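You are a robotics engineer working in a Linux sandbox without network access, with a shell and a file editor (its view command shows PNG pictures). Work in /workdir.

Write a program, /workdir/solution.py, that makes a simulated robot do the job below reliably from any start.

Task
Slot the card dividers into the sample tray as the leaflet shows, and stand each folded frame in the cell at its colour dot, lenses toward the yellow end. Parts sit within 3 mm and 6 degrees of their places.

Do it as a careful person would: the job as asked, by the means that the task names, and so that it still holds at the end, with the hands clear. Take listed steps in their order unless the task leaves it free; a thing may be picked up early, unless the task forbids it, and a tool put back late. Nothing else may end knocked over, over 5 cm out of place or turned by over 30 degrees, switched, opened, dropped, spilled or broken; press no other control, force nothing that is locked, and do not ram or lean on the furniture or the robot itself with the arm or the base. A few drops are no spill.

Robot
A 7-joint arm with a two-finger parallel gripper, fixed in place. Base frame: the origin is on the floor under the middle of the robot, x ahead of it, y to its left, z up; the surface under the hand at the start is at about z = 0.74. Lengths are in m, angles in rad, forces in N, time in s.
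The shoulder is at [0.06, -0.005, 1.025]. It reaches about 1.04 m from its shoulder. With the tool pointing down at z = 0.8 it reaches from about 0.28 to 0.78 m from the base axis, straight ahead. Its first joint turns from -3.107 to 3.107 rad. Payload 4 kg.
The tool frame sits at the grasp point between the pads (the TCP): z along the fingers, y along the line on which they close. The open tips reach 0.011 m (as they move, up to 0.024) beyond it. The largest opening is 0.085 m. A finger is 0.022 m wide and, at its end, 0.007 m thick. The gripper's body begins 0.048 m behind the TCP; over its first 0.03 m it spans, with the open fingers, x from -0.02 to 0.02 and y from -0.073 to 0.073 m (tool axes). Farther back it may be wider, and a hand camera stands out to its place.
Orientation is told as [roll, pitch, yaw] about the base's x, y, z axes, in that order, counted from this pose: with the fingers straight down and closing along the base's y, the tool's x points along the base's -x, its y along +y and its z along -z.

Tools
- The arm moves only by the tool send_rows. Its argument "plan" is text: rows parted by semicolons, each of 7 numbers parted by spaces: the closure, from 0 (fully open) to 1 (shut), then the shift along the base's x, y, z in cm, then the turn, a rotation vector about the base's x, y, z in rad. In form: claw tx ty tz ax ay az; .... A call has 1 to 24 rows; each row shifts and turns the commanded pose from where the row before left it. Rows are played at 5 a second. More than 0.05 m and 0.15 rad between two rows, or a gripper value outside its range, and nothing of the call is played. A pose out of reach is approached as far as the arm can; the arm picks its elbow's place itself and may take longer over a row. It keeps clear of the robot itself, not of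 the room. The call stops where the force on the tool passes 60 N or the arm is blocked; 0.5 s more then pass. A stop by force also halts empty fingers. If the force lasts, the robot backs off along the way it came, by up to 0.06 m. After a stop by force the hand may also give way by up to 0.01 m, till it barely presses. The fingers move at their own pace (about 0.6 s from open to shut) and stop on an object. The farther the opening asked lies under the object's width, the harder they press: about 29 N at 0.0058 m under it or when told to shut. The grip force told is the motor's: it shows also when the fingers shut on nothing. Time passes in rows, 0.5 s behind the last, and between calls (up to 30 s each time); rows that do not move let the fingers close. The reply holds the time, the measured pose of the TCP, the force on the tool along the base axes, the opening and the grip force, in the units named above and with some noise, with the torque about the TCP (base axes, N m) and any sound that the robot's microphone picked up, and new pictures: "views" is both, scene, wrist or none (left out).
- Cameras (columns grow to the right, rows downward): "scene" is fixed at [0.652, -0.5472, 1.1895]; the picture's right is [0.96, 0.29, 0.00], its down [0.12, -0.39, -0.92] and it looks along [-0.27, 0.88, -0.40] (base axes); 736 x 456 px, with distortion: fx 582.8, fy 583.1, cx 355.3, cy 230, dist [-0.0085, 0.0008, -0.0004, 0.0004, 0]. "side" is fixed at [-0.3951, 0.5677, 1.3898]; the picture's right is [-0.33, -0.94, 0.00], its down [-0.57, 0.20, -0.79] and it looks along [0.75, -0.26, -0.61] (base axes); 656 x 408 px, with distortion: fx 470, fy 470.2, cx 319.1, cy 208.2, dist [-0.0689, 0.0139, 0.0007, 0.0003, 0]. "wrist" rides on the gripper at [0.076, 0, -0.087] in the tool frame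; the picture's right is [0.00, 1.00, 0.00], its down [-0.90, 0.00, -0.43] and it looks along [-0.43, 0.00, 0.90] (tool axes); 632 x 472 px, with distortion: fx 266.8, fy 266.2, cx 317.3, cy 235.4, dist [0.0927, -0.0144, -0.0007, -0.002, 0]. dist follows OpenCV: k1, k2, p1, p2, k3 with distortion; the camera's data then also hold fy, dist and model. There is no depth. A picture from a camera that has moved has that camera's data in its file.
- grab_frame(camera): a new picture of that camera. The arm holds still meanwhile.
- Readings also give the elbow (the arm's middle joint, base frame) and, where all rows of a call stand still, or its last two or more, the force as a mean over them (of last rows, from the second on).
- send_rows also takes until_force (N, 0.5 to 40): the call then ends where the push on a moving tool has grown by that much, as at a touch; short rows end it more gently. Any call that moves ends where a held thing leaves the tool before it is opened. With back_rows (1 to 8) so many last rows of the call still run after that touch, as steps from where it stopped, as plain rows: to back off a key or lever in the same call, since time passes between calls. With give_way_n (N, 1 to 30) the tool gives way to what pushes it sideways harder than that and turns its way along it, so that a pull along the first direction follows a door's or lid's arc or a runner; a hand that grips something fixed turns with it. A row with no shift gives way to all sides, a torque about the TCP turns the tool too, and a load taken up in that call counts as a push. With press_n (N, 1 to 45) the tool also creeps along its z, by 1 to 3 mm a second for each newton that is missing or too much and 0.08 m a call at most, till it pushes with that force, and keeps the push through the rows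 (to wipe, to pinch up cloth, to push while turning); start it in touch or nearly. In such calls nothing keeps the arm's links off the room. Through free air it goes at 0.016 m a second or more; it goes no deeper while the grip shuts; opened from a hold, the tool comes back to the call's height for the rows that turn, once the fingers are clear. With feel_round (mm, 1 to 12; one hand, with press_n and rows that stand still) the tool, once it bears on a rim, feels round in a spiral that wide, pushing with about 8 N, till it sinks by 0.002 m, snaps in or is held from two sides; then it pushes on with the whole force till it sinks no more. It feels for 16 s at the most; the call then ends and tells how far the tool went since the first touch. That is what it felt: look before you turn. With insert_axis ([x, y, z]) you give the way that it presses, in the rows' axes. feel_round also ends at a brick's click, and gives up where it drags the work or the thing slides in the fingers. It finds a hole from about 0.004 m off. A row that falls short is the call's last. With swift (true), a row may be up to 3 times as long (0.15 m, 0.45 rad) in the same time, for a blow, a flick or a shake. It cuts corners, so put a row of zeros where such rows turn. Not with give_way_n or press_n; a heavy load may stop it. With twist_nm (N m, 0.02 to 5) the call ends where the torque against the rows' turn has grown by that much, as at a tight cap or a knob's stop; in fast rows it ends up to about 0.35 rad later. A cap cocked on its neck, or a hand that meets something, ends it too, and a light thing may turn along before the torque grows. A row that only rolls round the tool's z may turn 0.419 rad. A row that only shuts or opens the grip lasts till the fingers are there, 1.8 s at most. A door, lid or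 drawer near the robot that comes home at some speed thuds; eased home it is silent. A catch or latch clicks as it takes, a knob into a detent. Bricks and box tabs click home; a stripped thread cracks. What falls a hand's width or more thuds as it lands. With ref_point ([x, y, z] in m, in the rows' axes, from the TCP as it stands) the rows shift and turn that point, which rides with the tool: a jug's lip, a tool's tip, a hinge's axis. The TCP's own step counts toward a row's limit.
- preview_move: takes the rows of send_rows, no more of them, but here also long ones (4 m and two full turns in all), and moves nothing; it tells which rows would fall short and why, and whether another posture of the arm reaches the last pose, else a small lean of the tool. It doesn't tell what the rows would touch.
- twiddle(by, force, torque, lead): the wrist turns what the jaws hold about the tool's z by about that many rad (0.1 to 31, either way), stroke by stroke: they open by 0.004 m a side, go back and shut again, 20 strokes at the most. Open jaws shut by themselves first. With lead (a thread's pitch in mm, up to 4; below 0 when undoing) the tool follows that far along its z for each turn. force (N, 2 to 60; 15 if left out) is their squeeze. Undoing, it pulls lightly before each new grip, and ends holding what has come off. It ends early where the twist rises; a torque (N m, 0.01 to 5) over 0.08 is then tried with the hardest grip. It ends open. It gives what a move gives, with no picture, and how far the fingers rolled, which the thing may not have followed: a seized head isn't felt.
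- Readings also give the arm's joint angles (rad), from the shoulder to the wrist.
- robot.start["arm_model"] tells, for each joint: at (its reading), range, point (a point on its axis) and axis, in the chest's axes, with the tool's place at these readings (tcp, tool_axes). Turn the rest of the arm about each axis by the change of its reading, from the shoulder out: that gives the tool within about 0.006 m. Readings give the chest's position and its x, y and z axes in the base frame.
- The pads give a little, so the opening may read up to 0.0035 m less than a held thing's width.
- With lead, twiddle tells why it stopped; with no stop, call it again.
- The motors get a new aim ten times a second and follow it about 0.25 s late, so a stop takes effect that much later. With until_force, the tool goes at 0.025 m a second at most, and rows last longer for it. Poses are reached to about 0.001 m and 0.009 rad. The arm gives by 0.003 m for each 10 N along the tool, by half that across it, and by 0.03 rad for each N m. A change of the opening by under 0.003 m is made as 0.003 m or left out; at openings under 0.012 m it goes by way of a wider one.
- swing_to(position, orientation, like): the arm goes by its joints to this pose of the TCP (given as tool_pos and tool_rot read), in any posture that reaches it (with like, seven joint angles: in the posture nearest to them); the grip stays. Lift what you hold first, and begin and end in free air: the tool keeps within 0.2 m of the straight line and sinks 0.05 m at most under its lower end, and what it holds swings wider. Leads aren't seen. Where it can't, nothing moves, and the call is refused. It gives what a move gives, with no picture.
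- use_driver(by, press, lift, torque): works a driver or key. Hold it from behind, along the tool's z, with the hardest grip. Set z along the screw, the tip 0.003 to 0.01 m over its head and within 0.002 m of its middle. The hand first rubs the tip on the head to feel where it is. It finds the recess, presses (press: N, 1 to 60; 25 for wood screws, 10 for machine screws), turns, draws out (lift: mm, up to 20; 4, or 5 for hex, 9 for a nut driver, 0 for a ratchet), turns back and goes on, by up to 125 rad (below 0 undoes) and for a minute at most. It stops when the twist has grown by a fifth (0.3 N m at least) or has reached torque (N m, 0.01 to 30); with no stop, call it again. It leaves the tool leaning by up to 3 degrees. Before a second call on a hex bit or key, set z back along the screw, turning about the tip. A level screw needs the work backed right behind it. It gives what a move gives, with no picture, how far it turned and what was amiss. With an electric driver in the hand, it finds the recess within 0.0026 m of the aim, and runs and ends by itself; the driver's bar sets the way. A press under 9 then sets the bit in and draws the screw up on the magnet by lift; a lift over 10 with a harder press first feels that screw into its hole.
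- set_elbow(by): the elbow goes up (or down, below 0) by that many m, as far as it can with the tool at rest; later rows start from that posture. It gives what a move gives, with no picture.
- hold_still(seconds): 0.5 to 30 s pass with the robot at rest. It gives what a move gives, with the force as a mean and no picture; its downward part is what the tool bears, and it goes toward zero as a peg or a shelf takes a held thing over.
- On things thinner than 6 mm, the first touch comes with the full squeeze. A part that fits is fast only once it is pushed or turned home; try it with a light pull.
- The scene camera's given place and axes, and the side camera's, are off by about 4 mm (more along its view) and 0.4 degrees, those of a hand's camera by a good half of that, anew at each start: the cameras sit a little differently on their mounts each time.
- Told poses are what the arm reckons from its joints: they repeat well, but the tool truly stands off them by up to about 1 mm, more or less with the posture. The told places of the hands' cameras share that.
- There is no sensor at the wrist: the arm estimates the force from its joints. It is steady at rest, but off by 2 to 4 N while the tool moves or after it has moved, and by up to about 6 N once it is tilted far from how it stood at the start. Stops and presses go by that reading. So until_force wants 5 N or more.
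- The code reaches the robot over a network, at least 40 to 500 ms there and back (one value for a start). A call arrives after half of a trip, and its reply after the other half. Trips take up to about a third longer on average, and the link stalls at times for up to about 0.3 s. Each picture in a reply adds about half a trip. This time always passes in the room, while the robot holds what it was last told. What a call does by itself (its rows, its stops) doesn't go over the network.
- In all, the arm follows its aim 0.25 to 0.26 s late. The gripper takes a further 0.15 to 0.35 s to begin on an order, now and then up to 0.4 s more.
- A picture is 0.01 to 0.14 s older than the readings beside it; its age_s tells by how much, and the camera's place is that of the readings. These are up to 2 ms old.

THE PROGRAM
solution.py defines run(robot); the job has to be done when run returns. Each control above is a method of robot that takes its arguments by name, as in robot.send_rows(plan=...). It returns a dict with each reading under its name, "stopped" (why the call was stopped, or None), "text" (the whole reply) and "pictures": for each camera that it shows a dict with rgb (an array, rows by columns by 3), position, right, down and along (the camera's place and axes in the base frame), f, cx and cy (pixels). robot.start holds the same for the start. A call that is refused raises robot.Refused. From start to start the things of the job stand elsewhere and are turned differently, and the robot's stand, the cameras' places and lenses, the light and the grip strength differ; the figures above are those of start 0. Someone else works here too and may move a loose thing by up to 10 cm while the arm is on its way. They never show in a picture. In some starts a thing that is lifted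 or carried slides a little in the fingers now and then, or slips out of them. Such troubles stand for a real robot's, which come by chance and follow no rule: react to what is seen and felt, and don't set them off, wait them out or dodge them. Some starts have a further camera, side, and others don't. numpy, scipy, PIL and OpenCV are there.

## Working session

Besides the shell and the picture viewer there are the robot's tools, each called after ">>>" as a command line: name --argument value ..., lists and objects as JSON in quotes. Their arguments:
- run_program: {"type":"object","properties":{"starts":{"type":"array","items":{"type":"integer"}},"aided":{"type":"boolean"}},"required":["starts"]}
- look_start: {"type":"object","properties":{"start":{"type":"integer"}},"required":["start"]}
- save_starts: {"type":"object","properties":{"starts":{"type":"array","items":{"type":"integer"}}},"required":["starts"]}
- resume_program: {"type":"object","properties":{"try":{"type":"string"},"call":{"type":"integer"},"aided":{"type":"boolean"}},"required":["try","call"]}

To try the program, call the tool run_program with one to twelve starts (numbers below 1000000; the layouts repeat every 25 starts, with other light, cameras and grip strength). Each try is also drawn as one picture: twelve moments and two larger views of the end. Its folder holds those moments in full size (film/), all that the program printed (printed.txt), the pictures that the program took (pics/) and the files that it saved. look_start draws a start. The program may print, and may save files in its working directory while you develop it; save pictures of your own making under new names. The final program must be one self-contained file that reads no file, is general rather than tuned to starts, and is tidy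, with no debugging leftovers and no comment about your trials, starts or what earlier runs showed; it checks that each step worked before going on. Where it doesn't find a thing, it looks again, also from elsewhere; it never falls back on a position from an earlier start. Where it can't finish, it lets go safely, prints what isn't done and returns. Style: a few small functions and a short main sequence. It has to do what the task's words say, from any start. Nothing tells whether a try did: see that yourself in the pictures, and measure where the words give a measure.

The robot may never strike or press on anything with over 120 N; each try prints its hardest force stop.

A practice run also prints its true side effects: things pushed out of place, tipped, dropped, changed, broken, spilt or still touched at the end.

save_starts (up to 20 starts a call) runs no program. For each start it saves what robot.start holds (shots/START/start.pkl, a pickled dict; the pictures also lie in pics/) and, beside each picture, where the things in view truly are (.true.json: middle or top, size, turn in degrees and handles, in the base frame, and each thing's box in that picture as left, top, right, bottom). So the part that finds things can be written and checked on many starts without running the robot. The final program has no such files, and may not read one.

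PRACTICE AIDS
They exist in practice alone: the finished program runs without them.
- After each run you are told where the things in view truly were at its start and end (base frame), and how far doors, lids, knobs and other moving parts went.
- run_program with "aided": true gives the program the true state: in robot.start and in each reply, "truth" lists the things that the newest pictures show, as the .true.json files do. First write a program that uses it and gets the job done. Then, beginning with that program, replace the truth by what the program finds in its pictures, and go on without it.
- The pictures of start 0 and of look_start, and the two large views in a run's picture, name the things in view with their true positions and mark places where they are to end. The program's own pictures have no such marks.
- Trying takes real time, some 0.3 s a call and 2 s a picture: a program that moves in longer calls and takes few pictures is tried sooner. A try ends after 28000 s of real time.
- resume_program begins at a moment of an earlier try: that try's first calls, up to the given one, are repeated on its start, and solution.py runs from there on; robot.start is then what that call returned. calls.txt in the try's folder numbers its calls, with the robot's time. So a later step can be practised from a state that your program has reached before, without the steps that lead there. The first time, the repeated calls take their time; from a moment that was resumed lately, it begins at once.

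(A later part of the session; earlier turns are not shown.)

>>> run_program --starts '[205,202,204,207,209,211,212,214]' --aided true

```text
start 205: the program ran to its end; ended at 521 s after 320 calls; force stops 0; side effects: none; picture: runs/044_start205/film.png
truly, at the start (base frame, m): sample tray middle [0.377, 0.348, 0.75], turned -43.0 degrees; long card divider middle [0.283, 0.193, 0.758], turned -42.0 degrees; long card divider middle [0.309, 0.221, 0.758], turned -42.0 degrees; short card divider middle [0.167, 0.656, 0.758], turned 12.0 degrees; short card divider middle [0.175, 0.62, 0.758], turned 12.0 degrees; short card divider middle [0.183, 0.585, 0.758], turned 12.0 degrees; short card divider middle [0.19, 0.55, 0.758], turned 12.0 degrees; short card divider middle [0.198, 0.515, 0.758], turned 12.0 degrees; sample frame middle [0.713, 0.354, 0.761], turned 44.0 degrees; sample frame middle [0.469, 0.089, 0.761], turned -130.0 degrees; sample frame middle [0.765, 0.052, 0.761], turned -126.0 degrees; sample frame middle [0.65, 0.138, 0.761], turned 120.0 degrees; sample frame middle [0.563, 0.218, 0.761], turned 47.0 degrees; sample frame middle [0.527, 0.036, 0.761], turned -121.0 degrees; steel test ball middle [0.084, 0.418, 0.752], turned -56.0 degrees; odds tin middle [0.084, 0.418, 0.749], turned -56.0 degrees
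truly, at the end (base frame, m): sample tray middle [0.377, 0.348, 0.75], turned -43.0 degrees; long card divider middle [0.434, 0.405, 0.758], turned -43.0 degrees; long card divider middle [0.333, 0.296, 0.758], turned -43.0 degrees; short card divider middle [0.311, 0.418, 0.758], turned 47.0 degrees; short card divider middle [0.347, 0.384, 0.758], turned 47.0 degrees; short card divider middle [0.383, 0.351, 0.758], turned 47.0 degrees; short card divider middle [0.419, 0.317, 0.758], turned 47.0 degrees; short card divider middle [0.456, 0.283, 0.758], turned 47.0 degrees; sample frame middle [0.288, 0.44, 0.765], turned -133.0 degrees; sample frame middle [0.325, 0.407, 0.765], turned -133.0 degrees; sample frame middle [0.361, 0.373, 0.765], turned -133.0 degrees; sample frame middle [0.397, 0.339, 0.765], turned -132.0 degrees; sample frame middle [0.433, 0.305, 0.765], turned -133.0 degrees; sample frame middle [0.469, 0.269, 0.765], turned -132.0 degrees; left temple middle [0.446, 0.297, 0.77], turned to 8.0 degrees (shut 8.0, open 90.0); right temple middle [0.434, 0.299, 0.77], turned to 0.0 degrees (shut 0.0, open 90.0)
truly, parts that move: left temple turns from 8 (shut) to 90 (open) degrees: 8 at the start, 8 to 8 on the way, 8 at the end; right temple turns from 0 (shut) to 90 (open) degrees: 0 at the start, 0 to 0 on the way, 0 at the end
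again [] dots True pics 77 calls 320 time 521.2

start 202: the program ran to its end; ended at 826 s after 447 calls; force stops 0; side effects: none; picture: runs/044_start202/film.png
truly, at the start (base frame, m): sample tray middle [0.563, 0.392, 0.75], turned -43.0 degrees; long card divider middle [0.399, 0.269, 0.758], turned -50.0 degrees; long card divider middle [0.428, 0.293, 0.758], turned -50.0 degrees; short card divider middle [0.288, 0.642, 0.758], turned 41.0 degrees; short card divider middle [0.312, 0.615, 0.758], turned 41.0 degrees; short card divider middle [0.336, 0.588, 0.758], turned 41.0 degrees; short card divider middle [0.36, 0.561, 0.758], turned 41.0 degrees; short card divider middle [0.383, 0.534, 0.758], turned 41.0 degrees; sample frame middle [0.792, 0.233, 0.761], turned -151.0 degrees; sample frame middle [0.622, 0.151, 0.761], turned -135.0 degrees; sample frame middle [0.876, 0.084, 0.761], turned 61.0 degrees; sample frame middle [0.73, 0.019, 0.761], turned 171.0 degrees; sample frame middle [0.747, 0.289, 0.761], turned 62.0 degrees; sample frame middle [0.66, 0.089, 0.761], turned -129.0 degrees; right temple middle [0.623, 0.145, 0.766], turned to 0.0 degrees (shut 0.0, open 90.0); left temple middle [0.635, 0.143, 0.766], turned to 8.0 degrees (shut 8.0, open 90.0)
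truly, at the end (base frame, m): sample tray middle [0.563, 0.391, 0.75], turned -43.0 degrees; long card divider middle [0.52, 0.34, 0.758], turned -43.0 degrees; long card divider middle [0.621, 0.448, 0.758], turned -43.0 degrees; short card divider middle [0.643, 0.326, 0.758], turned 47.0 degrees; short card divider middle [0.606, 0.36, 0.758], turned 47.0 degrees; short card divider middle [0.57, 0.394, 0.758], turned 47.0 degrees; short card divider middle [0.534, 0.428, 0.758], turned 47.0 degrees; short card divider middle [0.498, 0.461, 0.758], turned 47.0 degrees; sample frame middle [0.475, 0.482, 0.765], turned -133.0 degrees; sample frame middle [0.512, 0.449, 0.765], turned -133.0 degrees; sample frame middle [0.548, 0.414, 0.765], turned -131.0 degrees; sample frame middle [0.584, 0.381, 0.765], turned -133.0 degrees; sample frame middle [0.62, 0.347, 0.765], turned -133.0 degrees; sample frame middle [0.656, 0.313, 0.765], turned -133.0 degrees; left temple middle [0.633, 0.339, 0.77], turned to 8.0 degrees (shut 8.0, open 90.0); right temple middle [0.657, 0.306, 0.77], turned to 0.0 degrees (shut 0.0, open 90.0)
truly, parts that move: right temple turns from 0 (shut) to 90 (open) degrees: 0 at the start, 0 to 0 on the way, 0 at the end; left temple turns from 8 (shut) to 90 (open) degrees: 8 at the start, 8 to 8 on the way, 8 at the end; right temple turns from 0 (shut) to 90 (open) degrees: 0 at the start, 0 to 0 on the way, 0 at the end; right temple turns from 0 (shut) to 90 (open) degrees: 0 at the start, 0 to 0 on the way, 0 at the end
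19 7 SEARCH get_ready/locate 9 []
78 24 FOUND 0.69 474 [  0 -73  27  -1  -2 179]  [-0.5   0.27 -0.51] yaw -0.2 tilt 3/3
78 24 TAKE x 0 roll 0 d 12[ 0.63  0.57  0.79 -1.4  -0.04 -0.02]
107 29 HOME long divider 2 True
135 36 TROUBLE lift it slipped out of the fingers
144 40 FOUND 0.96 498 [-268  -21   18    0    0  -96]  [ 0.27 -0.08  0.22] yaw 0.3 tilt 0/0
144 40 TAKE x 0 roll 0 d 12[ 1.08  0.64  0.78 -0.37 -0.   -0.  ]
173 45 HOME short divider 2 True
181 47 TROUBLE lift it slipped out of the fingers
190 51 FOUND 0.98 495 [-303  -16   18    0    0  -96]  [ 0.56 -0.41  0.01] yaw 0.4 tilt 0/0
190 51 TAKE x 0 roll 0 d 12[ 1.13  0.65  0.78 -0.42  0.   -0.01]
223 56 HOME short divider 3 True
320 76 STAGE brown frame
again ['long divider 2', 'short divider 2', 'short divider 3', 'brown frame'] dots True pics 101 calls 447 time 825.4

start 204: the program ran to its end; ended at 582 s after 351 calls; force stops 0; side effects: none; picture: runs/044_start204/film.png
truly, at the start (base frame, m): sample tray middle [0.415, 0.36, 0.75], turned -46.0 degrees; long card divider middle [0.273, 0.181, 0.758], turned -41.0 degrees; long card divider middle [0.298, 0.21, 0.758], turned -41.0 degrees; short card divider middle [0.172, 0.628, 0.758], turned 66.0 degrees; short card divider middle [0.205, 0.613, 0.758], turned 66.0 degrees; short card divider middle [0.238, 0.599, 0.758], turned 66.0 degrees; short card divider middle [0.271, 0.584, 0.758], turned 66.0 degrees; short card divider middle [0.303, 0.569, 0.758], turned 66.0 degrees; sample frame middle [0.655, 0.162, 0.761], turned -140.0 degrees; sample frame middle [0.483, 0.083, 0.761], turned -120.0 degrees; sample frame middle [0.773, 0.132, 0.761], turned -170.0 degrees; sample frame middle [0.723, -0.032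, 0.761], turned -123.0 degrees; sample frame middle [0.613, 0.214, 0.761], turned -137.0 degrees; sample frame middle [0.552, -0.031, 0.761], turned -151.0 degrees; steel test ball middle [0.094, 0.428, 0.752], turned -24.0 degrees; odds tin middle [0.094, 0.428, 0.749], turned -24.0 degrees
truly, at the end (base frame, m): sample tray middle [0.415, 0.359, 0.75], turned -46.0 degrees; long card divider middle [0.476, 0.413, 0.758], turned -46.0 degrees; long card divider middle [0.369, 0.31, 0.758], turned -46.0 degrees; short card divider middle [0.354, 0.433, 0.758], turned 44.0 degrees; short card divider middle [0.388, 0.397, 0.758], turned 44.0 degrees; short card divider middle [0.422, 0.361, 0.758], turned 44.0 degrees; short card divider middle [0.457, 0.325, 0.758], turned 44.0 degrees; short card divider middle [0.491, 0.289, 0.758], turned 44.0 degrees; sample frame middle [0.333, 0.456, 0.765], turned -136.0 degrees; sample frame middle [0.367, 0.421, 0.765], turned -136.0 degrees; sample frame middle [0.4, 0.384, 0.765], turned -137.0 degrees; sample frame middle [0.435, 0.348, 0.765], turned -136.0 degrees; sample frame middle [0.469, 0.313, 0.765], turned -136.0 degrees; sample frame middle [0.505, 0.276, 0.765], turned -134.0 degrees; left temple middle [0.482, 0.304, 0.77], turned to 8.0 degrees (shut 8.0, open 90.0); right temple middle [0.47, 0.307, 0.77], turned to 0.0 degrees (shut 0.0, open 90.0)
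truly, parts that move: left temple turns from 8 (shut) to 90 (open) degrees: 8 at the start, 8 to 8 on the way, 8 at the end; right temple turns from 0 (shut) to 90 (open) degrees: 0 at the start, 0 to 0 on the way, 0 at the end; right temple turns from 0 (shut) to 90 (open) degrees: 0 at the start, 0 to 0 on the way, 0 at the end; right temple turns from 0 (shut) to 90 (open) degrees: 0 at the start, 0 to 0 on the way, 0 at the end
again ['green frame'] dots True pics 78 calls 351 time 581.4

start 207: the program ran to its end; ended at 608 s after 330 calls; force stops 0; side effects: none; picture: runs/044_start207/film.png
truly, at the start (base frame, m): sample tray middle [0.416, 0.391, 0.75], turned -65.0 degrees; long card divider middle [0.26, 0.203, 0.758], turned -38.0 degrees; long card divider middle [0.284, 0.233, 0.758], turned -38.0 degrees; short card divider middle [0.194, 0.705, 0.758], turned 38.0 degrees; short card divider middle [0.216, 0.676, 0.758], turned 38.0 degrees; short card divider middle [0.238, 0.648, 0.758], turned 38.0 degrees; short card divider middle [0.26, 0.619, 0.758], turned 38.0 degrees; short card divider middle [0.282, 0.591, 0.758], turned 38.0 degrees; sample frame middle [0.731, 0.243, 0.761], turned -162.0 degrees; sample frame middle [0.434, 0.092, 0.761], turned -130.0 degrees; sample frame middle [0.81, 0.202, 0.761], turned -126.0 degrees; sample frame middle [0.61, 0.002, 0.761], turned -116.0 degrees; sample frame middle [0.543, 0.206, 0.761], turned 42.0 degrees; sample frame middle [0.501, 0.041, 0.761], turned -150.0 degrees; left temple middle [0.448, 0.085, 0.766], turned to 8.0 degrees (shut 8.0, open 90.0); right temple middle [0.436, 0.086, 0.766], turned to 0.0 degrees (shut 0.0, open 90.0)
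truly, at the end (base frame, m): sample tray middle [0.417, 0.39, 0.75], turned -65.0 degrees; long card divider middle [0.491, 0.421, 0.758], turned -65.0 degrees; long card divider middle [0.356, 0.359, 0.758], turned -65.0 degrees; short card divider middle [0.382, 0.479, 0.758], turned 25.0 degrees; short card divider middle [0.403, 0.434, 0.758], turned 25.0 degrees; short card divider middle [0.424, 0.39, 0.758], turned 25.0 degrees; short card divider middle [0.444, 0.345, 0.758], turned 25.0 degrees; short card divider middle [0.465, 0.3, 0.758], turned 25.0 degrees; sample frame middle [0.369, 0.508, 0.765], turned -155.0 degrees; sample frame middle [0.39, 0.464, 0.765], turned -155.0 degrees; sample frame middle [0.411, 0.418, 0.765], turned -156.0 degrees; sample frame middle [0.432, 0.374, 0.765], turned -155.0 degrees; sample frame middle [0.452, 0.328, 0.765], turned -155.0 degrees; sample frame middle [0.473, 0.283, 0.765], turned -155.0 degrees; left temple middle [0.482, 0.271, 0.77], turned to 8.0 degrees (shut 8.0, open 90.0); right temple middle [0.472, 0.277, 0.77], turned to 0.0 degrees (shut 0.0, open 90.0)
truly, parts that move: left temple turns from 8 (shut) to 90 (open) degrees: 8 at the start, 8 to 8 on the way, 8 at the end; right temple turns from 0 (shut) to 90 (open) degrees: 0 at the start, 0 to 0.1 on the way, 0 at the end; left temple turns from 8 (shut) to 90 (open) degrees: 8 at the start, 8 to 8 on the way, 8 at the end; left temple turns from 8 (shut) to 90 (open) degrees: 8 at the start, 8 to 8 on the way, 8 at the end
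again [] dots True pics 77 calls 330 time 607.9

start 209: the program ran to its end; ended at 509 s after 322 calls; force stops 0; side effects: none; picture: runs/044_start209/film.png
truly, at the start (base frame, m): sample tray middle [0.38, 0.388, 0.75], turned -42.0 degrees; long card divider middle [0.24, 0.207, 0.758], turned -47.0 degrees; long card divider middle [0.268, 0.233, 0.758], turned -47.0 degrees; short card divider middle [0.111, 0.666, 0.758], turned 54.0 degrees; short card divider middle [0.14, 0.645, 0.758], turned 54.0 degrees; short card divider middle [0.169, 0.624, 0.758], turned 54.0 degrees; short card divider middle [0.199, 0.603, 0.758], turned 54.0 degrees; short card divider middle [0.228, 0.582, 0.758], turned 54.0 degrees; sample frame middle [0.633, 0.186, 0.761], turned 88.0 degrees; sample frame middle [0.45, 0.114, 0.761], turned -139.0 degrees; sample frame middle [0.724, 0.131, 0.761], turned -120.0 degrees; sample frame middle [0.591, -0.065, 0.761], turned 11.0 degrees; sample frame middle [0.573, 0.258, 0.761], turned -135.0 degrees; sample frame middle [0.511, 0.053, 0.761], turned 57.0 degrees; long divider holder middle [0.254, 0.22, 0.746], turned -47.0 degrees; right temple middle [0.45, 0.108, 0.766], turned to 0.0 degrees (shut 0.0, open 90.0)
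truly, at the end (base frame, m): sample tray middle [0.382, 0.387, 0.75], turned -42.0 degrees; long card divider middle [0.438, 0.445, 0.758], turned 138.0 degrees; long card divider middle [0.338, 0.335, 0.758], turned 138.0 degrees; short card divider middle [0.315, 0.456, 0.758], turned 48.0 degrees; short card divider middle [0.351, 0.424, 0.758], turned 48.0 degrees; short card divider middle [0.388, 0.39, 0.758], turned 48.0 degrees; short card divider middle [0.425, 0.357, 0.758], turned 48.0 degrees; short card divider middle [0.461, 0.324, 0.758], turned 48.0 degrees; sample frame middle [0.292, 0.479, 0.765], turned -132.0 degrees; sample frame middle [0.328, 0.445, 0.765], turned -132.0 degrees; sample frame middle [0.365, 0.411, 0.765], turned -132.0 degrees; sample frame middle [0.402, 0.379, 0.765], turned -132.0 degrees; sample frame middle [0.439, 0.345, 0.765], turned -132.0 degrees; sample frame middle [0.475, 0.311, 0.765], turned -132.0 degrees; left temple middle [0.452, 0.338, 0.77], turned to 8.0 degrees (shut 8.0, open 90.0); right temple middle [0.44, 0.339, 0.77], turned to 0.0 degrees (shut 0.0, open 90.0)
truly, parts that move: right temple turns from 0 (shut) to 90 (open) degrees: 0 at the start, 0 to 0.1 on the way, 0 at the end; left temple turns from 8 (shut) to 90 (open) degrees: 8 at the start, 8 to 8 on the way, 8 at the end; left temple turns from 8 (shut) to 90 (open) degrees: 8 at the start, 8 to 8 on the way, 8 at the end; left temple turns from 8 (shut) to 90 (open) degrees: 8 at the start, 8 to 8 on the way, 8 at the end; left temple turns from 8 (shut) to 90 (open) degrees: 8 at the start, 8 to 8 on the way, 8 at the end; left temple turns from 8 (shut) to 90 (open) degrees: 8 at the start, 8 to 8 on the way, 8 at the end; left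 temple turns from 8 (shut) to 90 (open) degrees: 8 at the start, 8 to 8 on the way, 8 at the end
again [] dots True pics 77 calls 322 time 509.4

start 211: the program ran to its end; ended at 543 s after 313 calls; force stops 0; side effects: none; picture: runs/044_start211/film.png
truly, at the start (base frame, m): sample tray middle [0.444, 0.421, 0.75], turned -51.0 degrees; long card divider middle [0.301, 0.25, 0.758], turned -45.0 degrees; long card divider middle [0.328, 0.277, 0.758], turned -45.0 degrees; short card divider middle [0.158, 0.634, 0.758], turned 45.0 degrees; short card divider middle [0.184, 0.608, 0.758], turned 45.0 degrees; short card divider middle [0.209, 0.582, 0.758], turned 45.0 degrees; short card divider middle [0.234, 0.557, 0.758], turned 45.0 degrees; short card divider middle [0.26, 0.531, 0.758], turned 45.0 degrees; sample frame middle [0.704, 0.251, 0.761], turned 66.0 degrees; sample frame middle [0.52, 0.159, 0.761], turned -115.0 degrees; sample frame middle [0.899, 0.156, 0.761], turned 177.0 degrees; sample frame middle [0.691, -0.001, 0.761], turned -154.0 degrees; sample frame middle [0.613, 0.287, 0.761], turned 51.0 degrees; sample frame middle [0.622, 0.03, 0.761], turned 59.0 degrees; right temple middle [0.523, 0.153, 0.766], turned to 0.0 degrees (shut 0.0, open 90.0); left temple middle [0.535, 0.155, 0.766], turned to 8.0 degrees (shut 8.0, open 90.0)
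truly, at the end (base frame, m): sample tray middle [0.444, 0.421, 0.75], turned -51.0 degrees; long card divider middle [0.393, 0.376, 0.758], turned 129.0 degrees; long card divider middle [0.509, 0.469, 0.758], turned 129.0 degrees; short card divider middle [0.389, 0.5, 0.758], turned 39.0 degrees; short card divider middle [0.42, 0.461, 0.758], turned 39.0 degrees; short card divider middle [0.451, 0.422, 0.758], turned 39.0 degrees; short card divider middle [0.482, 0.383, 0.758], turned 39.0 degrees; short card divider middle [0.513, 0.345, 0.758], turned 39.0 degrees; sample frame middle [0.37, 0.524, 0.765], turned -141.0 degrees; sample frame middle [0.4, 0.485, 0.765], turned -141.0 degrees; sample frame middle [0.43, 0.447, 0.765], turned -141.0 degrees; sample frame middle [0.462, 0.409, 0.765], turned -141.0 degrees; sample frame middle [0.493, 0.371, 0.765], turned -141.0 degrees; sample frame middle [0.524, 0.331, 0.765], turned -141.0 degrees; left temple middle [0.505, 0.361, 0.77], turned to 8.0 degrees (shut 8.0, open 90.0); right temple middle [0.493, 0.364, 0.77], turned to 0.0 degrees (shut 0.0, open 90.0)
truly, parts that move: right temple turns from 0 (shut) to 90 (open) degrees: 0 at the start, 0 to 0 on the way, 0 at the end; left temple turns from 8 (shut) to 90 (open) degrees: 8 at the start, 8 to 8 on the way, 8 at the end
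again [] dots True pics 77 calls 313 time 543.3

start 212: the program ran to its end; ended at 650 s after 370 calls; force stops 0; side effects: none; picture: runs/044_start212/film.png
truly, at the start (base frame, m): sample tray middle [0.438, 0.426, 0.75], turned -44.0 degrees; long card divider middle [0.295, 0.246, 0.758], turned -45.0 degrees; long card divider middle [0.322, 0.273, 0.758], turned -45.0 degrees; short card divider middle [0.173, 0.631, 0.758], turned 43.0 degrees; short card divider middle [0.197, 0.605, 0.758], turned 43.0 degrees; short card divider middle [0.222, 0.579, 0.758], turned 43.0 degrees; short card divider middle [0.246, 0.552, 0.758], turned 43.0 degrees; short card divider middle [0.27, 0.526, 0.758], turned 43.0 degrees; sample frame middle [0.723, 0.166, 0.761], turned 41.0 degrees; sample frame middle [0.518, 0.179, 0.761], turned -148.0 degrees; sample frame middle [0.808, 0.139, 0.761], turned -148.0 degrees; sample frame middle [0.768, -0.054, 0.761], turned -133.0 degrees; sample frame middle [0.659, 0.263, 0.761], turned 17.0 degrees; sample frame middle [0.596, -0.007, 0.761], turned -38.0 degrees; steel test ball middle [0.107, 0.468, 0.752], turned -45.0 degrees; odds tin middle [0.107, 0.468, 0.749], turned -45.0 degrees
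truly, at the end (base frame, m): sample tray middle [0.439, 0.425, 0.75], turned -45.0 degrees; long card divider middle [0.394, 0.374, 0.758], turned 136.0 degrees; long card divider middle [0.498, 0.48, 0.758], turned 136.0 degrees; short card divider middle [0.517, 0.358, 0.758], turned 46.0 degrees; short card divider middle [0.481, 0.392, 0.758], turned 46.0 degrees; short card divider middle [0.447, 0.427, 0.758], turned 46.0 degrees; short card divider middle [0.411, 0.462, 0.758], turned 46.0 degrees; short card divider middle [0.376, 0.496, 0.758], turned 45.0 degrees; sample frame middle [0.354, 0.519, 0.765], turned -134.0 degrees; sample frame middle [0.389, 0.484, 0.765], turned -135.0 degrees; sample frame middle [0.425, 0.449, 0.765], turned -133.0 degrees; sample frame middle [0.46, 0.414, 0.765], turned -132.0 degrees; sample frame middle [0.495, 0.38, 0.765], turned -134.0 degrees; sample frame middle [0.531, 0.344, 0.765], turned -134.0 degrees; left temple middle [0.508, 0.372, 0.77], turned to 8.0 degrees (shut 8.0, open 90.0); right temple middle [0.532, 0.337, 0.77], turned to 0.0 degrees (shut 0.0, open 90.0)
truly, parts that move: right temple turns from 0 (shut) to 90 (open) degrees: 0 at the start, 0 to 0.1 on the way, 0 at the end; left temple turns from 8 (shut) to 90 (open) degrees: 8 at the start, 8 to 8 on the way, 8 at the end
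again ['brown frame', 'blue frame', 'blue frame'] dots True pics 80 calls 370 time 649.7

start 214: the program ran to its end; ended at 645 s after 348 calls; force stops 0; side effects: none; picture: runs/044_start214/film.png
truly, at the start (base frame, m): sample tray middle [0.393, 0.507, 0.75], turned -58.0 degrees; long card divider middle [0.211, 0.329, 0.758], turned -44.0 degrees; long card divider middle [0.237, 0.356, 0.758], turned -44.0 degrees; short card divider middle [0.092, 0.738, 0.758], turned 36.0 degrees; short card divider middle [0.114, 0.709, 0.758], turned 36.0 degrees; short card divider middle [0.135, 0.68, 0.758], turned 36.0 degrees; short card divider middle [0.156, 0.651, 0.758], turned 36.0 degrees; short card divider middle [0.177, 0.622, 0.758], turned 36.0 degrees; sample frame middle [0.623, 0.262, 0.761], turned -131.0 degrees; sample frame middle [0.431, 0.229, 0.761], turned -146.0 degrees; sample frame middle [0.79, 0.308, 0.761], turned 127.0 degrees; sample frame middle [0.595, 0.072, 0.761], turned 19.0 degrees; sample frame middle [0.629, 0.399, 0.761], turned -102.0 degrees; sample frame middle [0.513, 0.11, 0.761], turned -150.0 degrees; steel test ball middle [0.032, 0.506, 0.752], turned -30.0 degrees; odds tin middle [0.032, 0.506, 0.749], turned -30.0 degrees
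truly, at the end (base frame, m): sample tray middle [0.392, 0.506, 0.75], turned -58.0 degrees; long card divider middle [0.462, 0.546, 0.758], turned 122.0 degrees; long card divider middle [0.336, 0.468, 0.758], turned 122.0 degrees; short card divider middle [0.347, 0.591, 0.758], turned 31.0 degrees; short card divider middle [0.373, 0.549, 0.758], turned 31.0 degrees; short card divider middle [0.399, 0.507, 0.758], turned 32.0 degrees; short card divider middle [0.425, 0.465, 0.758], turned 32.0 degrees; short card divider middle [0.451, 0.422, 0.758], turned 32.0 degrees; sample frame middle [0.331, 0.618, 0.765], turned -148.0 degrees; sample frame middle [0.357, 0.577, 0.765], turned -148.0 degrees; sample frame middle [0.382, 0.535, 0.765], turned -148.0 degrees; sample frame middle [0.408, 0.491, 0.765], turned -148.0 degrees; sample frame middle [0.434, 0.45, 0.765], turned -148.0 degrees; sample frame middle [0.461, 0.408, 0.765], turned -148.0 degrees; left temple middle [0.471, 0.397, 0.77], turned to 8.0 degrees (shut 8.0, open 90.0); right temple middle [0.46, 0.401, 0.77], turned to 0.0 degrees (shut 0.0, open 90.0)
truly, parts that move: right temple turns from 0 (shut) to 90 (open) degrees: 0 at the start, 0 to 0 on the way, 0 at the end; left temple turns from 8 (shut) to 90 (open) degrees: 8 at the start, 8 to 8 on the way, 8 at the end
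239 56 STAGE brown frame
again [] dots True pics 80 calls 348 time 645.3
```

```bash
cd /workdir && ls runs | tail -9 && grep -n "blue\|brown\|MOVE\|HOME" runs/044_start212/log.txt | sed -n '15,80p' | cut -c1-200
```

```text
043_start205
044_start202
044_start204
044_start205
044_start207
044_start209
044_start211
044_start212
044_start214
126:154 41 MOVE short divider 5
144:174 46 HOME short divider 5 True
145:174 46 MOVE black frame
159:196 50 HOME black frame True
160:196 50 MOVE red frame
174:218 54 HOME red frame True
175:218 54 MOVE brown frame
176:220 55 take brown 0.93 0.68 339 d [ 0.03  0.71  0.14 -0.1  -0.01  0.05] true 0.5 0.2 -0.1 yaw -0.6 tilt 0
180:229 56 take/in_hand brown 0.92 0.73 355 d [-0.26  1.17  0.2   1.57 -0.89  3.33] true 1.0 -0.2 -2.0 yaw 0.2 tilt 3
183:231 57 carry/in_hand brown 0.89 0.82 290 d [ 0.33  0.35 -1.11  0.2  -1.63  1.53] true -1.3 0.7 0.4 yaw -0.1 tilt 1
188:238 58 is_home/is_home brown 0.62 0.40 248 d [-1.36  1.51 -0.49 -0.04  0.   -0.69] true 0.2 0.2 0.5 yaw 0.0 tilt 0
189:238 58 HOME brown frame False
190:238 58 MOVE blue frame
191:240 59 take blue 0.94 0.74 371 d [-0.19  1.02  0.26 -0.1  -0.02  0.1 ] true 0.6 -0.3 -0.3 yaw -0.3 tilt 0
195:249 60 take/in_hand blue 0.95 0.75 340 d [ 0.27  0.25  0.08  0.24 -0.55  1.95] true 0.8 -0.4 -1.0 yaw -0.2 tilt 2
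198:251 61 carry/in_hand blue 0.95 0.83 336 d [ 0.22  0.26 -0.45  0.13 -0.56  1.43] true -0.2 0.6 0.1 yaw 0.1 tilt 1
203:259 62 is_home/is_home blue 0.85 0.55 368 d [-1.39  1.54  0.14 -0.05 -0.    0.13] true -0.3 0.6 -0.1 yaw 0.3 tilt 0
204:259 62 HOME blue frame False
205:259 62 MOVE pink frame
219:282 66 HOME pink frame True
220:282 66 MOVE green frame
234:306 70 HOME green frame True
235:306 70 MOVE brown frame
243:322 71 is_home/is_home brown 0.64 0.36 261 d [-0.72  1.33 -0.57 -0.05 -0.    1.67] true -0.0 0.1 0.6 yaw -0.3 tilt 0
244:322 71 HOME brown frame True
245:322 71 MOVE blue frame
253:339 72 is_home/is_home blue 0.87 0.58 379 d [-0.28  2.17  0.11 -0.06 -0.    1.98] true -0.6 0.9 -0.1 yaw -0.6 tilt 0
254:339 72 HOME blue frame False
255:339 72 MOVE blue frame
263:356 73 is_home/is_home blue 0.84 0.47 387 d [-0.71  1.17  0.03 -0.06 -0.01  2.1 ] true 0.2 0.4 -0.0 yaw 0.3 tilt 0
264:356 73 HOME blue frame True
268:358 74 HOME black frame True
272:360 75 HOME red frame True
275:362 76 is_home/is_home brown 0.66 0.45 266 d [-0.67  1.31 -0.5  -0.06 -0.    1.7 ] true -0.2 0.1 0.5 yaw -0.3 tilt 0
276:362 76 HOME brown frame True
279:365 77 is_home/is_home blue 0.87 0.53 384 d [-0.74  1.03  0.11 -0.07 -0.    2.1 ] true 0.1 0.6 -0.1 yaw 0.3 tilt 0
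280:365 77 HOME blue frame True
284:367 78 HOME pink frame True
288:369 79 HOME green frame True
```

```bash
cd /workdir && sed -n '/MOVE long divider 2/,/HOME long divider 2 True/p' runs/044_start202/log.txt | cut -c1-210 | head -50
```

```text
51 16 MOVE long divider 2
54 17 take/visit lhold 1.00 1.00 115 d [ 0.41 -0.26  0.57  0.01 -0.05  0.06] true -0.6 -0.2 -0.6 yaw 0.1 tilt 0
54 17 take/visit lhold 1.00 1.00 115 d [ 0.42 -0.26  0.56  0.01 -0.05  0.06] true -0.6 -0.2 -0.6 yaw 0.1 tilt 0
56 18 take lcard 0.90 1.00 181 d [ 0.11  0.08  0.07 -0.    0.01 -0.06] true [ 0.93  0.32 -0.07] yaw 0.2 tilt 0/0
58 18 take/pinch/grip/open_to z 39.2 F [0.5, 0.2, -0.1] w 2.4 None 
61 19 insert/visit tray 1.00 0.97 290 d [ 0.35  0.61  0.57 -0.05 -0.04 -0.12] true -0.2 0.1 -0.6 yaw 0.5 tilt 0
61 19 insert/visit tray 1.00 1.00 290 d [ 0.35  0.61  0.57 -0.05 -0.04 -0.12] true -0.2 0.1 -0.6 yaw 0.5 tilt 0
61 19 insert/in_hand lcard 0.83 0.33 52 d [-0.    0.09  0.   -0.    0.    0.14] true [ 0.68  0.55 -1.69] yaw 0.1 tilt 0/2
63 20 insert tray 0.96 0.92 149 d [ 0.39  0.5   0.63 -0.05 -0.04  0.03] true -0.6 -0.4 -0.6 yaw 0.5 tilt 0
63 20 insert tray 0.96 0.92 149 d [ 0.39  0.5   0.62 -0.05 -0.04  0.03] true -0.6 -0.4 -0.6 yaw 0.5 tilt 0
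63 20 insert/in_hand lcard 0.86 1.00 56 d [-0.    0.14  0.03 -0.   -0.01  0.1 ] true [ 0.54  0.95 -2.34] yaw 0.3 tilt 2/0
66 20 insert/feel z 52.5 F [-0.3, -0.2, 2.8] w 2.4 None 
67 20 insert/feel z 52.4 F [-1.3, 2.0, 2.0] w 2.4 None 
68 20 insert/feel z 50.8 F [-2.9, 1.0, 5.6] w 2.4 None 
72 21 is_home/is_home/visit tray 0.82 0.91 461 d [ 0.22 -0.79  0.44 -0.06 -0.06  0.18] true -0.9 0.4 -0.4 yaw 0.3 tilt 0
72 21 is_home/is_home/visit tray 0.82 0.91 461 d [ 0.22 -0.79  0.44 -0.07 -0.06  0.18] true -0.9 0.4 -0.4 yaw 0.3 tilt 0
72 21 is_home/is_home lcard 0.63 0.60 267 d [ 1.19 -3.16  7.57 -4.63 -1.88 -0.33] true [-0.98  0.98  0.59] yaw -0.4 tilt 5/3
72 21 is_home/is_home lcard 0.77 0.60 332 d [ 2.11 -1.78  1.12 -0.43  0.86 -0.19] true [-1.83  0.69 -0.64] yaw -0.5 tilt 2/3
72 21 is_home/is_home lcard 0.59 0.20 235 d [ 1.44 -3.65  1.32 -7.66 -2.24 -0.08] true [-1.92  0.87 -0.53] yaw -0.6 tilt 8/3
72 21 is_home/is_home lcard 0.40 0.20 185 d [ 1.78 -2.05 -1.97 -1.93  0.67 -0.14] true [-2.14  0.75 -5.03] yaw -0.6 tilt 2/3
72 21 HOME long divider 2 False
72 21 MOVE long divider 2
78 24 recover/find tray 0.90 0.89 1065 d [-0.1   0.05  0.21 -0.12 -0.12 -0.05] true -0.8 0.3 -0.2 yaw 0.3 tilt 0
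78 24 recover/find tray 0.32 0.68 404 d [-0.05 -3.    0.1  -0.06 -0.08 -0.09] true -0.8 -8.6 -0.1 yaw 0.4 tilt 0
78 24 recover/find tray 0.34 0.67 441 d [-0.12  0.58  0.25  0.01 -0.13  0.02] true -0.7 11.8 -0.2 yaw 0.3 tilt 0
78 24 recover/find tray 0.58 0.17 701 d [-2.99  0.12  0.71 -0.06  0.02 -0.13] true -9.9 0.2 -0.7 yaw 0.4 tilt 0
78 24 recover/find tray 0.90 0.89 1065 d [11.9   0.05  0.21 -0.12 -0.12 -0.05] true -0.8 0.3 -0.2 yaw 0.3 tilt 0
78 24 recover/find lhold 1.00 1.00 441 d [-0.71 -0.17  1.03 -0.12 -0.03 -0.07] true 0.1 -0.0 -1.0 yaw 0.2 tilt 0
78 24 recover/find lhold 0.30 0.57 142 d [-0.49  0.57  0.38  0.    0.01 -0.11] true -0.1 -12.8 -0.4 yaw 0.2 tilt 0
78 24 recover/find lhold 0.43 0.44 180 d [-0.04 -1.4  -0.15 -0.08  0.01 -0.17] true -0.6 13.2 0.2 yaw 0.3 tilt 0
78 24 recover/find lhold 1.00 1.00 441 d [-12.7   -0.17   1.03  -0.12  -0.03  -0.07] true 0.1 -0.0 -1.0 yaw 0.2 tilt 0
78 24 recover/find lhold 1.00 1.00 441 d [11.29 -0.17  1.03 -0.12 -0.03 -0.07] true 0.1 -0.0 -1.0 yaw 0.2 tilt 0
78 24 recover/find shold 1.00 1.00 134 d [-1.64 -0.55 -0.01 -0.02 -0.   -0.1 ] 
78 24 recover/find shold 0.52 0.74 74 d [-1.65 -3.32 -0.11 -0.01 -0.01 -0.34] 
78 24 recover/find shold 1.00 1.00 134 d [-1.64 11.45 -0.01 -0.02 -0.   -0.1 ] 
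78 24 recover/find shold 1.00 1.00 134 d [-13.64  -0.55  -0.01  -0.02  -0.    -0.09] 
78 24 recover/find shold 1.00 1.00 134 d [10.35 -0.55 -0.   -0.02 -0.   -0.1 ] 
78 24 recover/find lcard 0.69 1.00 474 d [ 1.03  0.16 -4.21 -1.3  -1.33 -0.06] true [-0.5   0.27 -0.51] yaw -0.2 tilt 3/3
78 24 PRINT FOUND 0.69 474 [  0 -73  27  -1  -2 179]  [-0.5   0.27 -0.51] yaw -0.2 tilt 3/3
78 24 PRINT TAKE x 0 roll 0 d 12[ 0.63  0.57  0.79 -1.4  -0.04 -0.02]
81 25 recover/take lcard 0.78 1.00 630 d [-0.85 -0.23  0.72  0.51 -0.5  -0.16] true [ 0.46  0.62 -1.24] yaw -0.0 tilt 3/3
83 25 recover/take/touch/feel z 57.2 F [0.7, 1.3, 0.0] w 12.8 None 
84 25 recover/take/touch z 53.9 F [0.1, 1.8, 0.5] w 12.8 None 
85 25 recover/take/grip/open_to z 54.2 F [0.0, 1.8, 0.7] w 2.4 None 
88 26 recover/regrip/visit lhold 1.00 1.00 77 d [ 0.03 -0.34  0.59  0.   -0.02 -0.01] true 0.1 0.3 -0.6 yaw 0.2 tilt 0
88 26 recover/regrip/visit lhold 1.00 1.00 77 d [ 0.02 -0.34  0.6   0.   -0.02 -0.01] true 0.1 0.3 -0.6 yaw 0.2 tilt 0
90 26 recover/regrip/feel z 55.1 F [0.9, 0.5, 0.3] w 2.4 stopped in row 9: the force on the tool changed by as much as was asked; the commanded pose now lies on the ro 
91 26 recover/regrip/open_to z 55.2 F [-0.7, -0.1, -0.1] w 12.8 None 
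94 26 recover/regrip/pinch/grip/open_to z 48.5 F [0.2, 1.1, 0.0] w 2.4 None 
97 27 insert/visit tray 1.00 0.96 283 d [-0.32  0.38  0.51 -0.05 -0.01 -0.15] true 0.2 -0.8 -0.5 yaw 0.5 tilt 0
```

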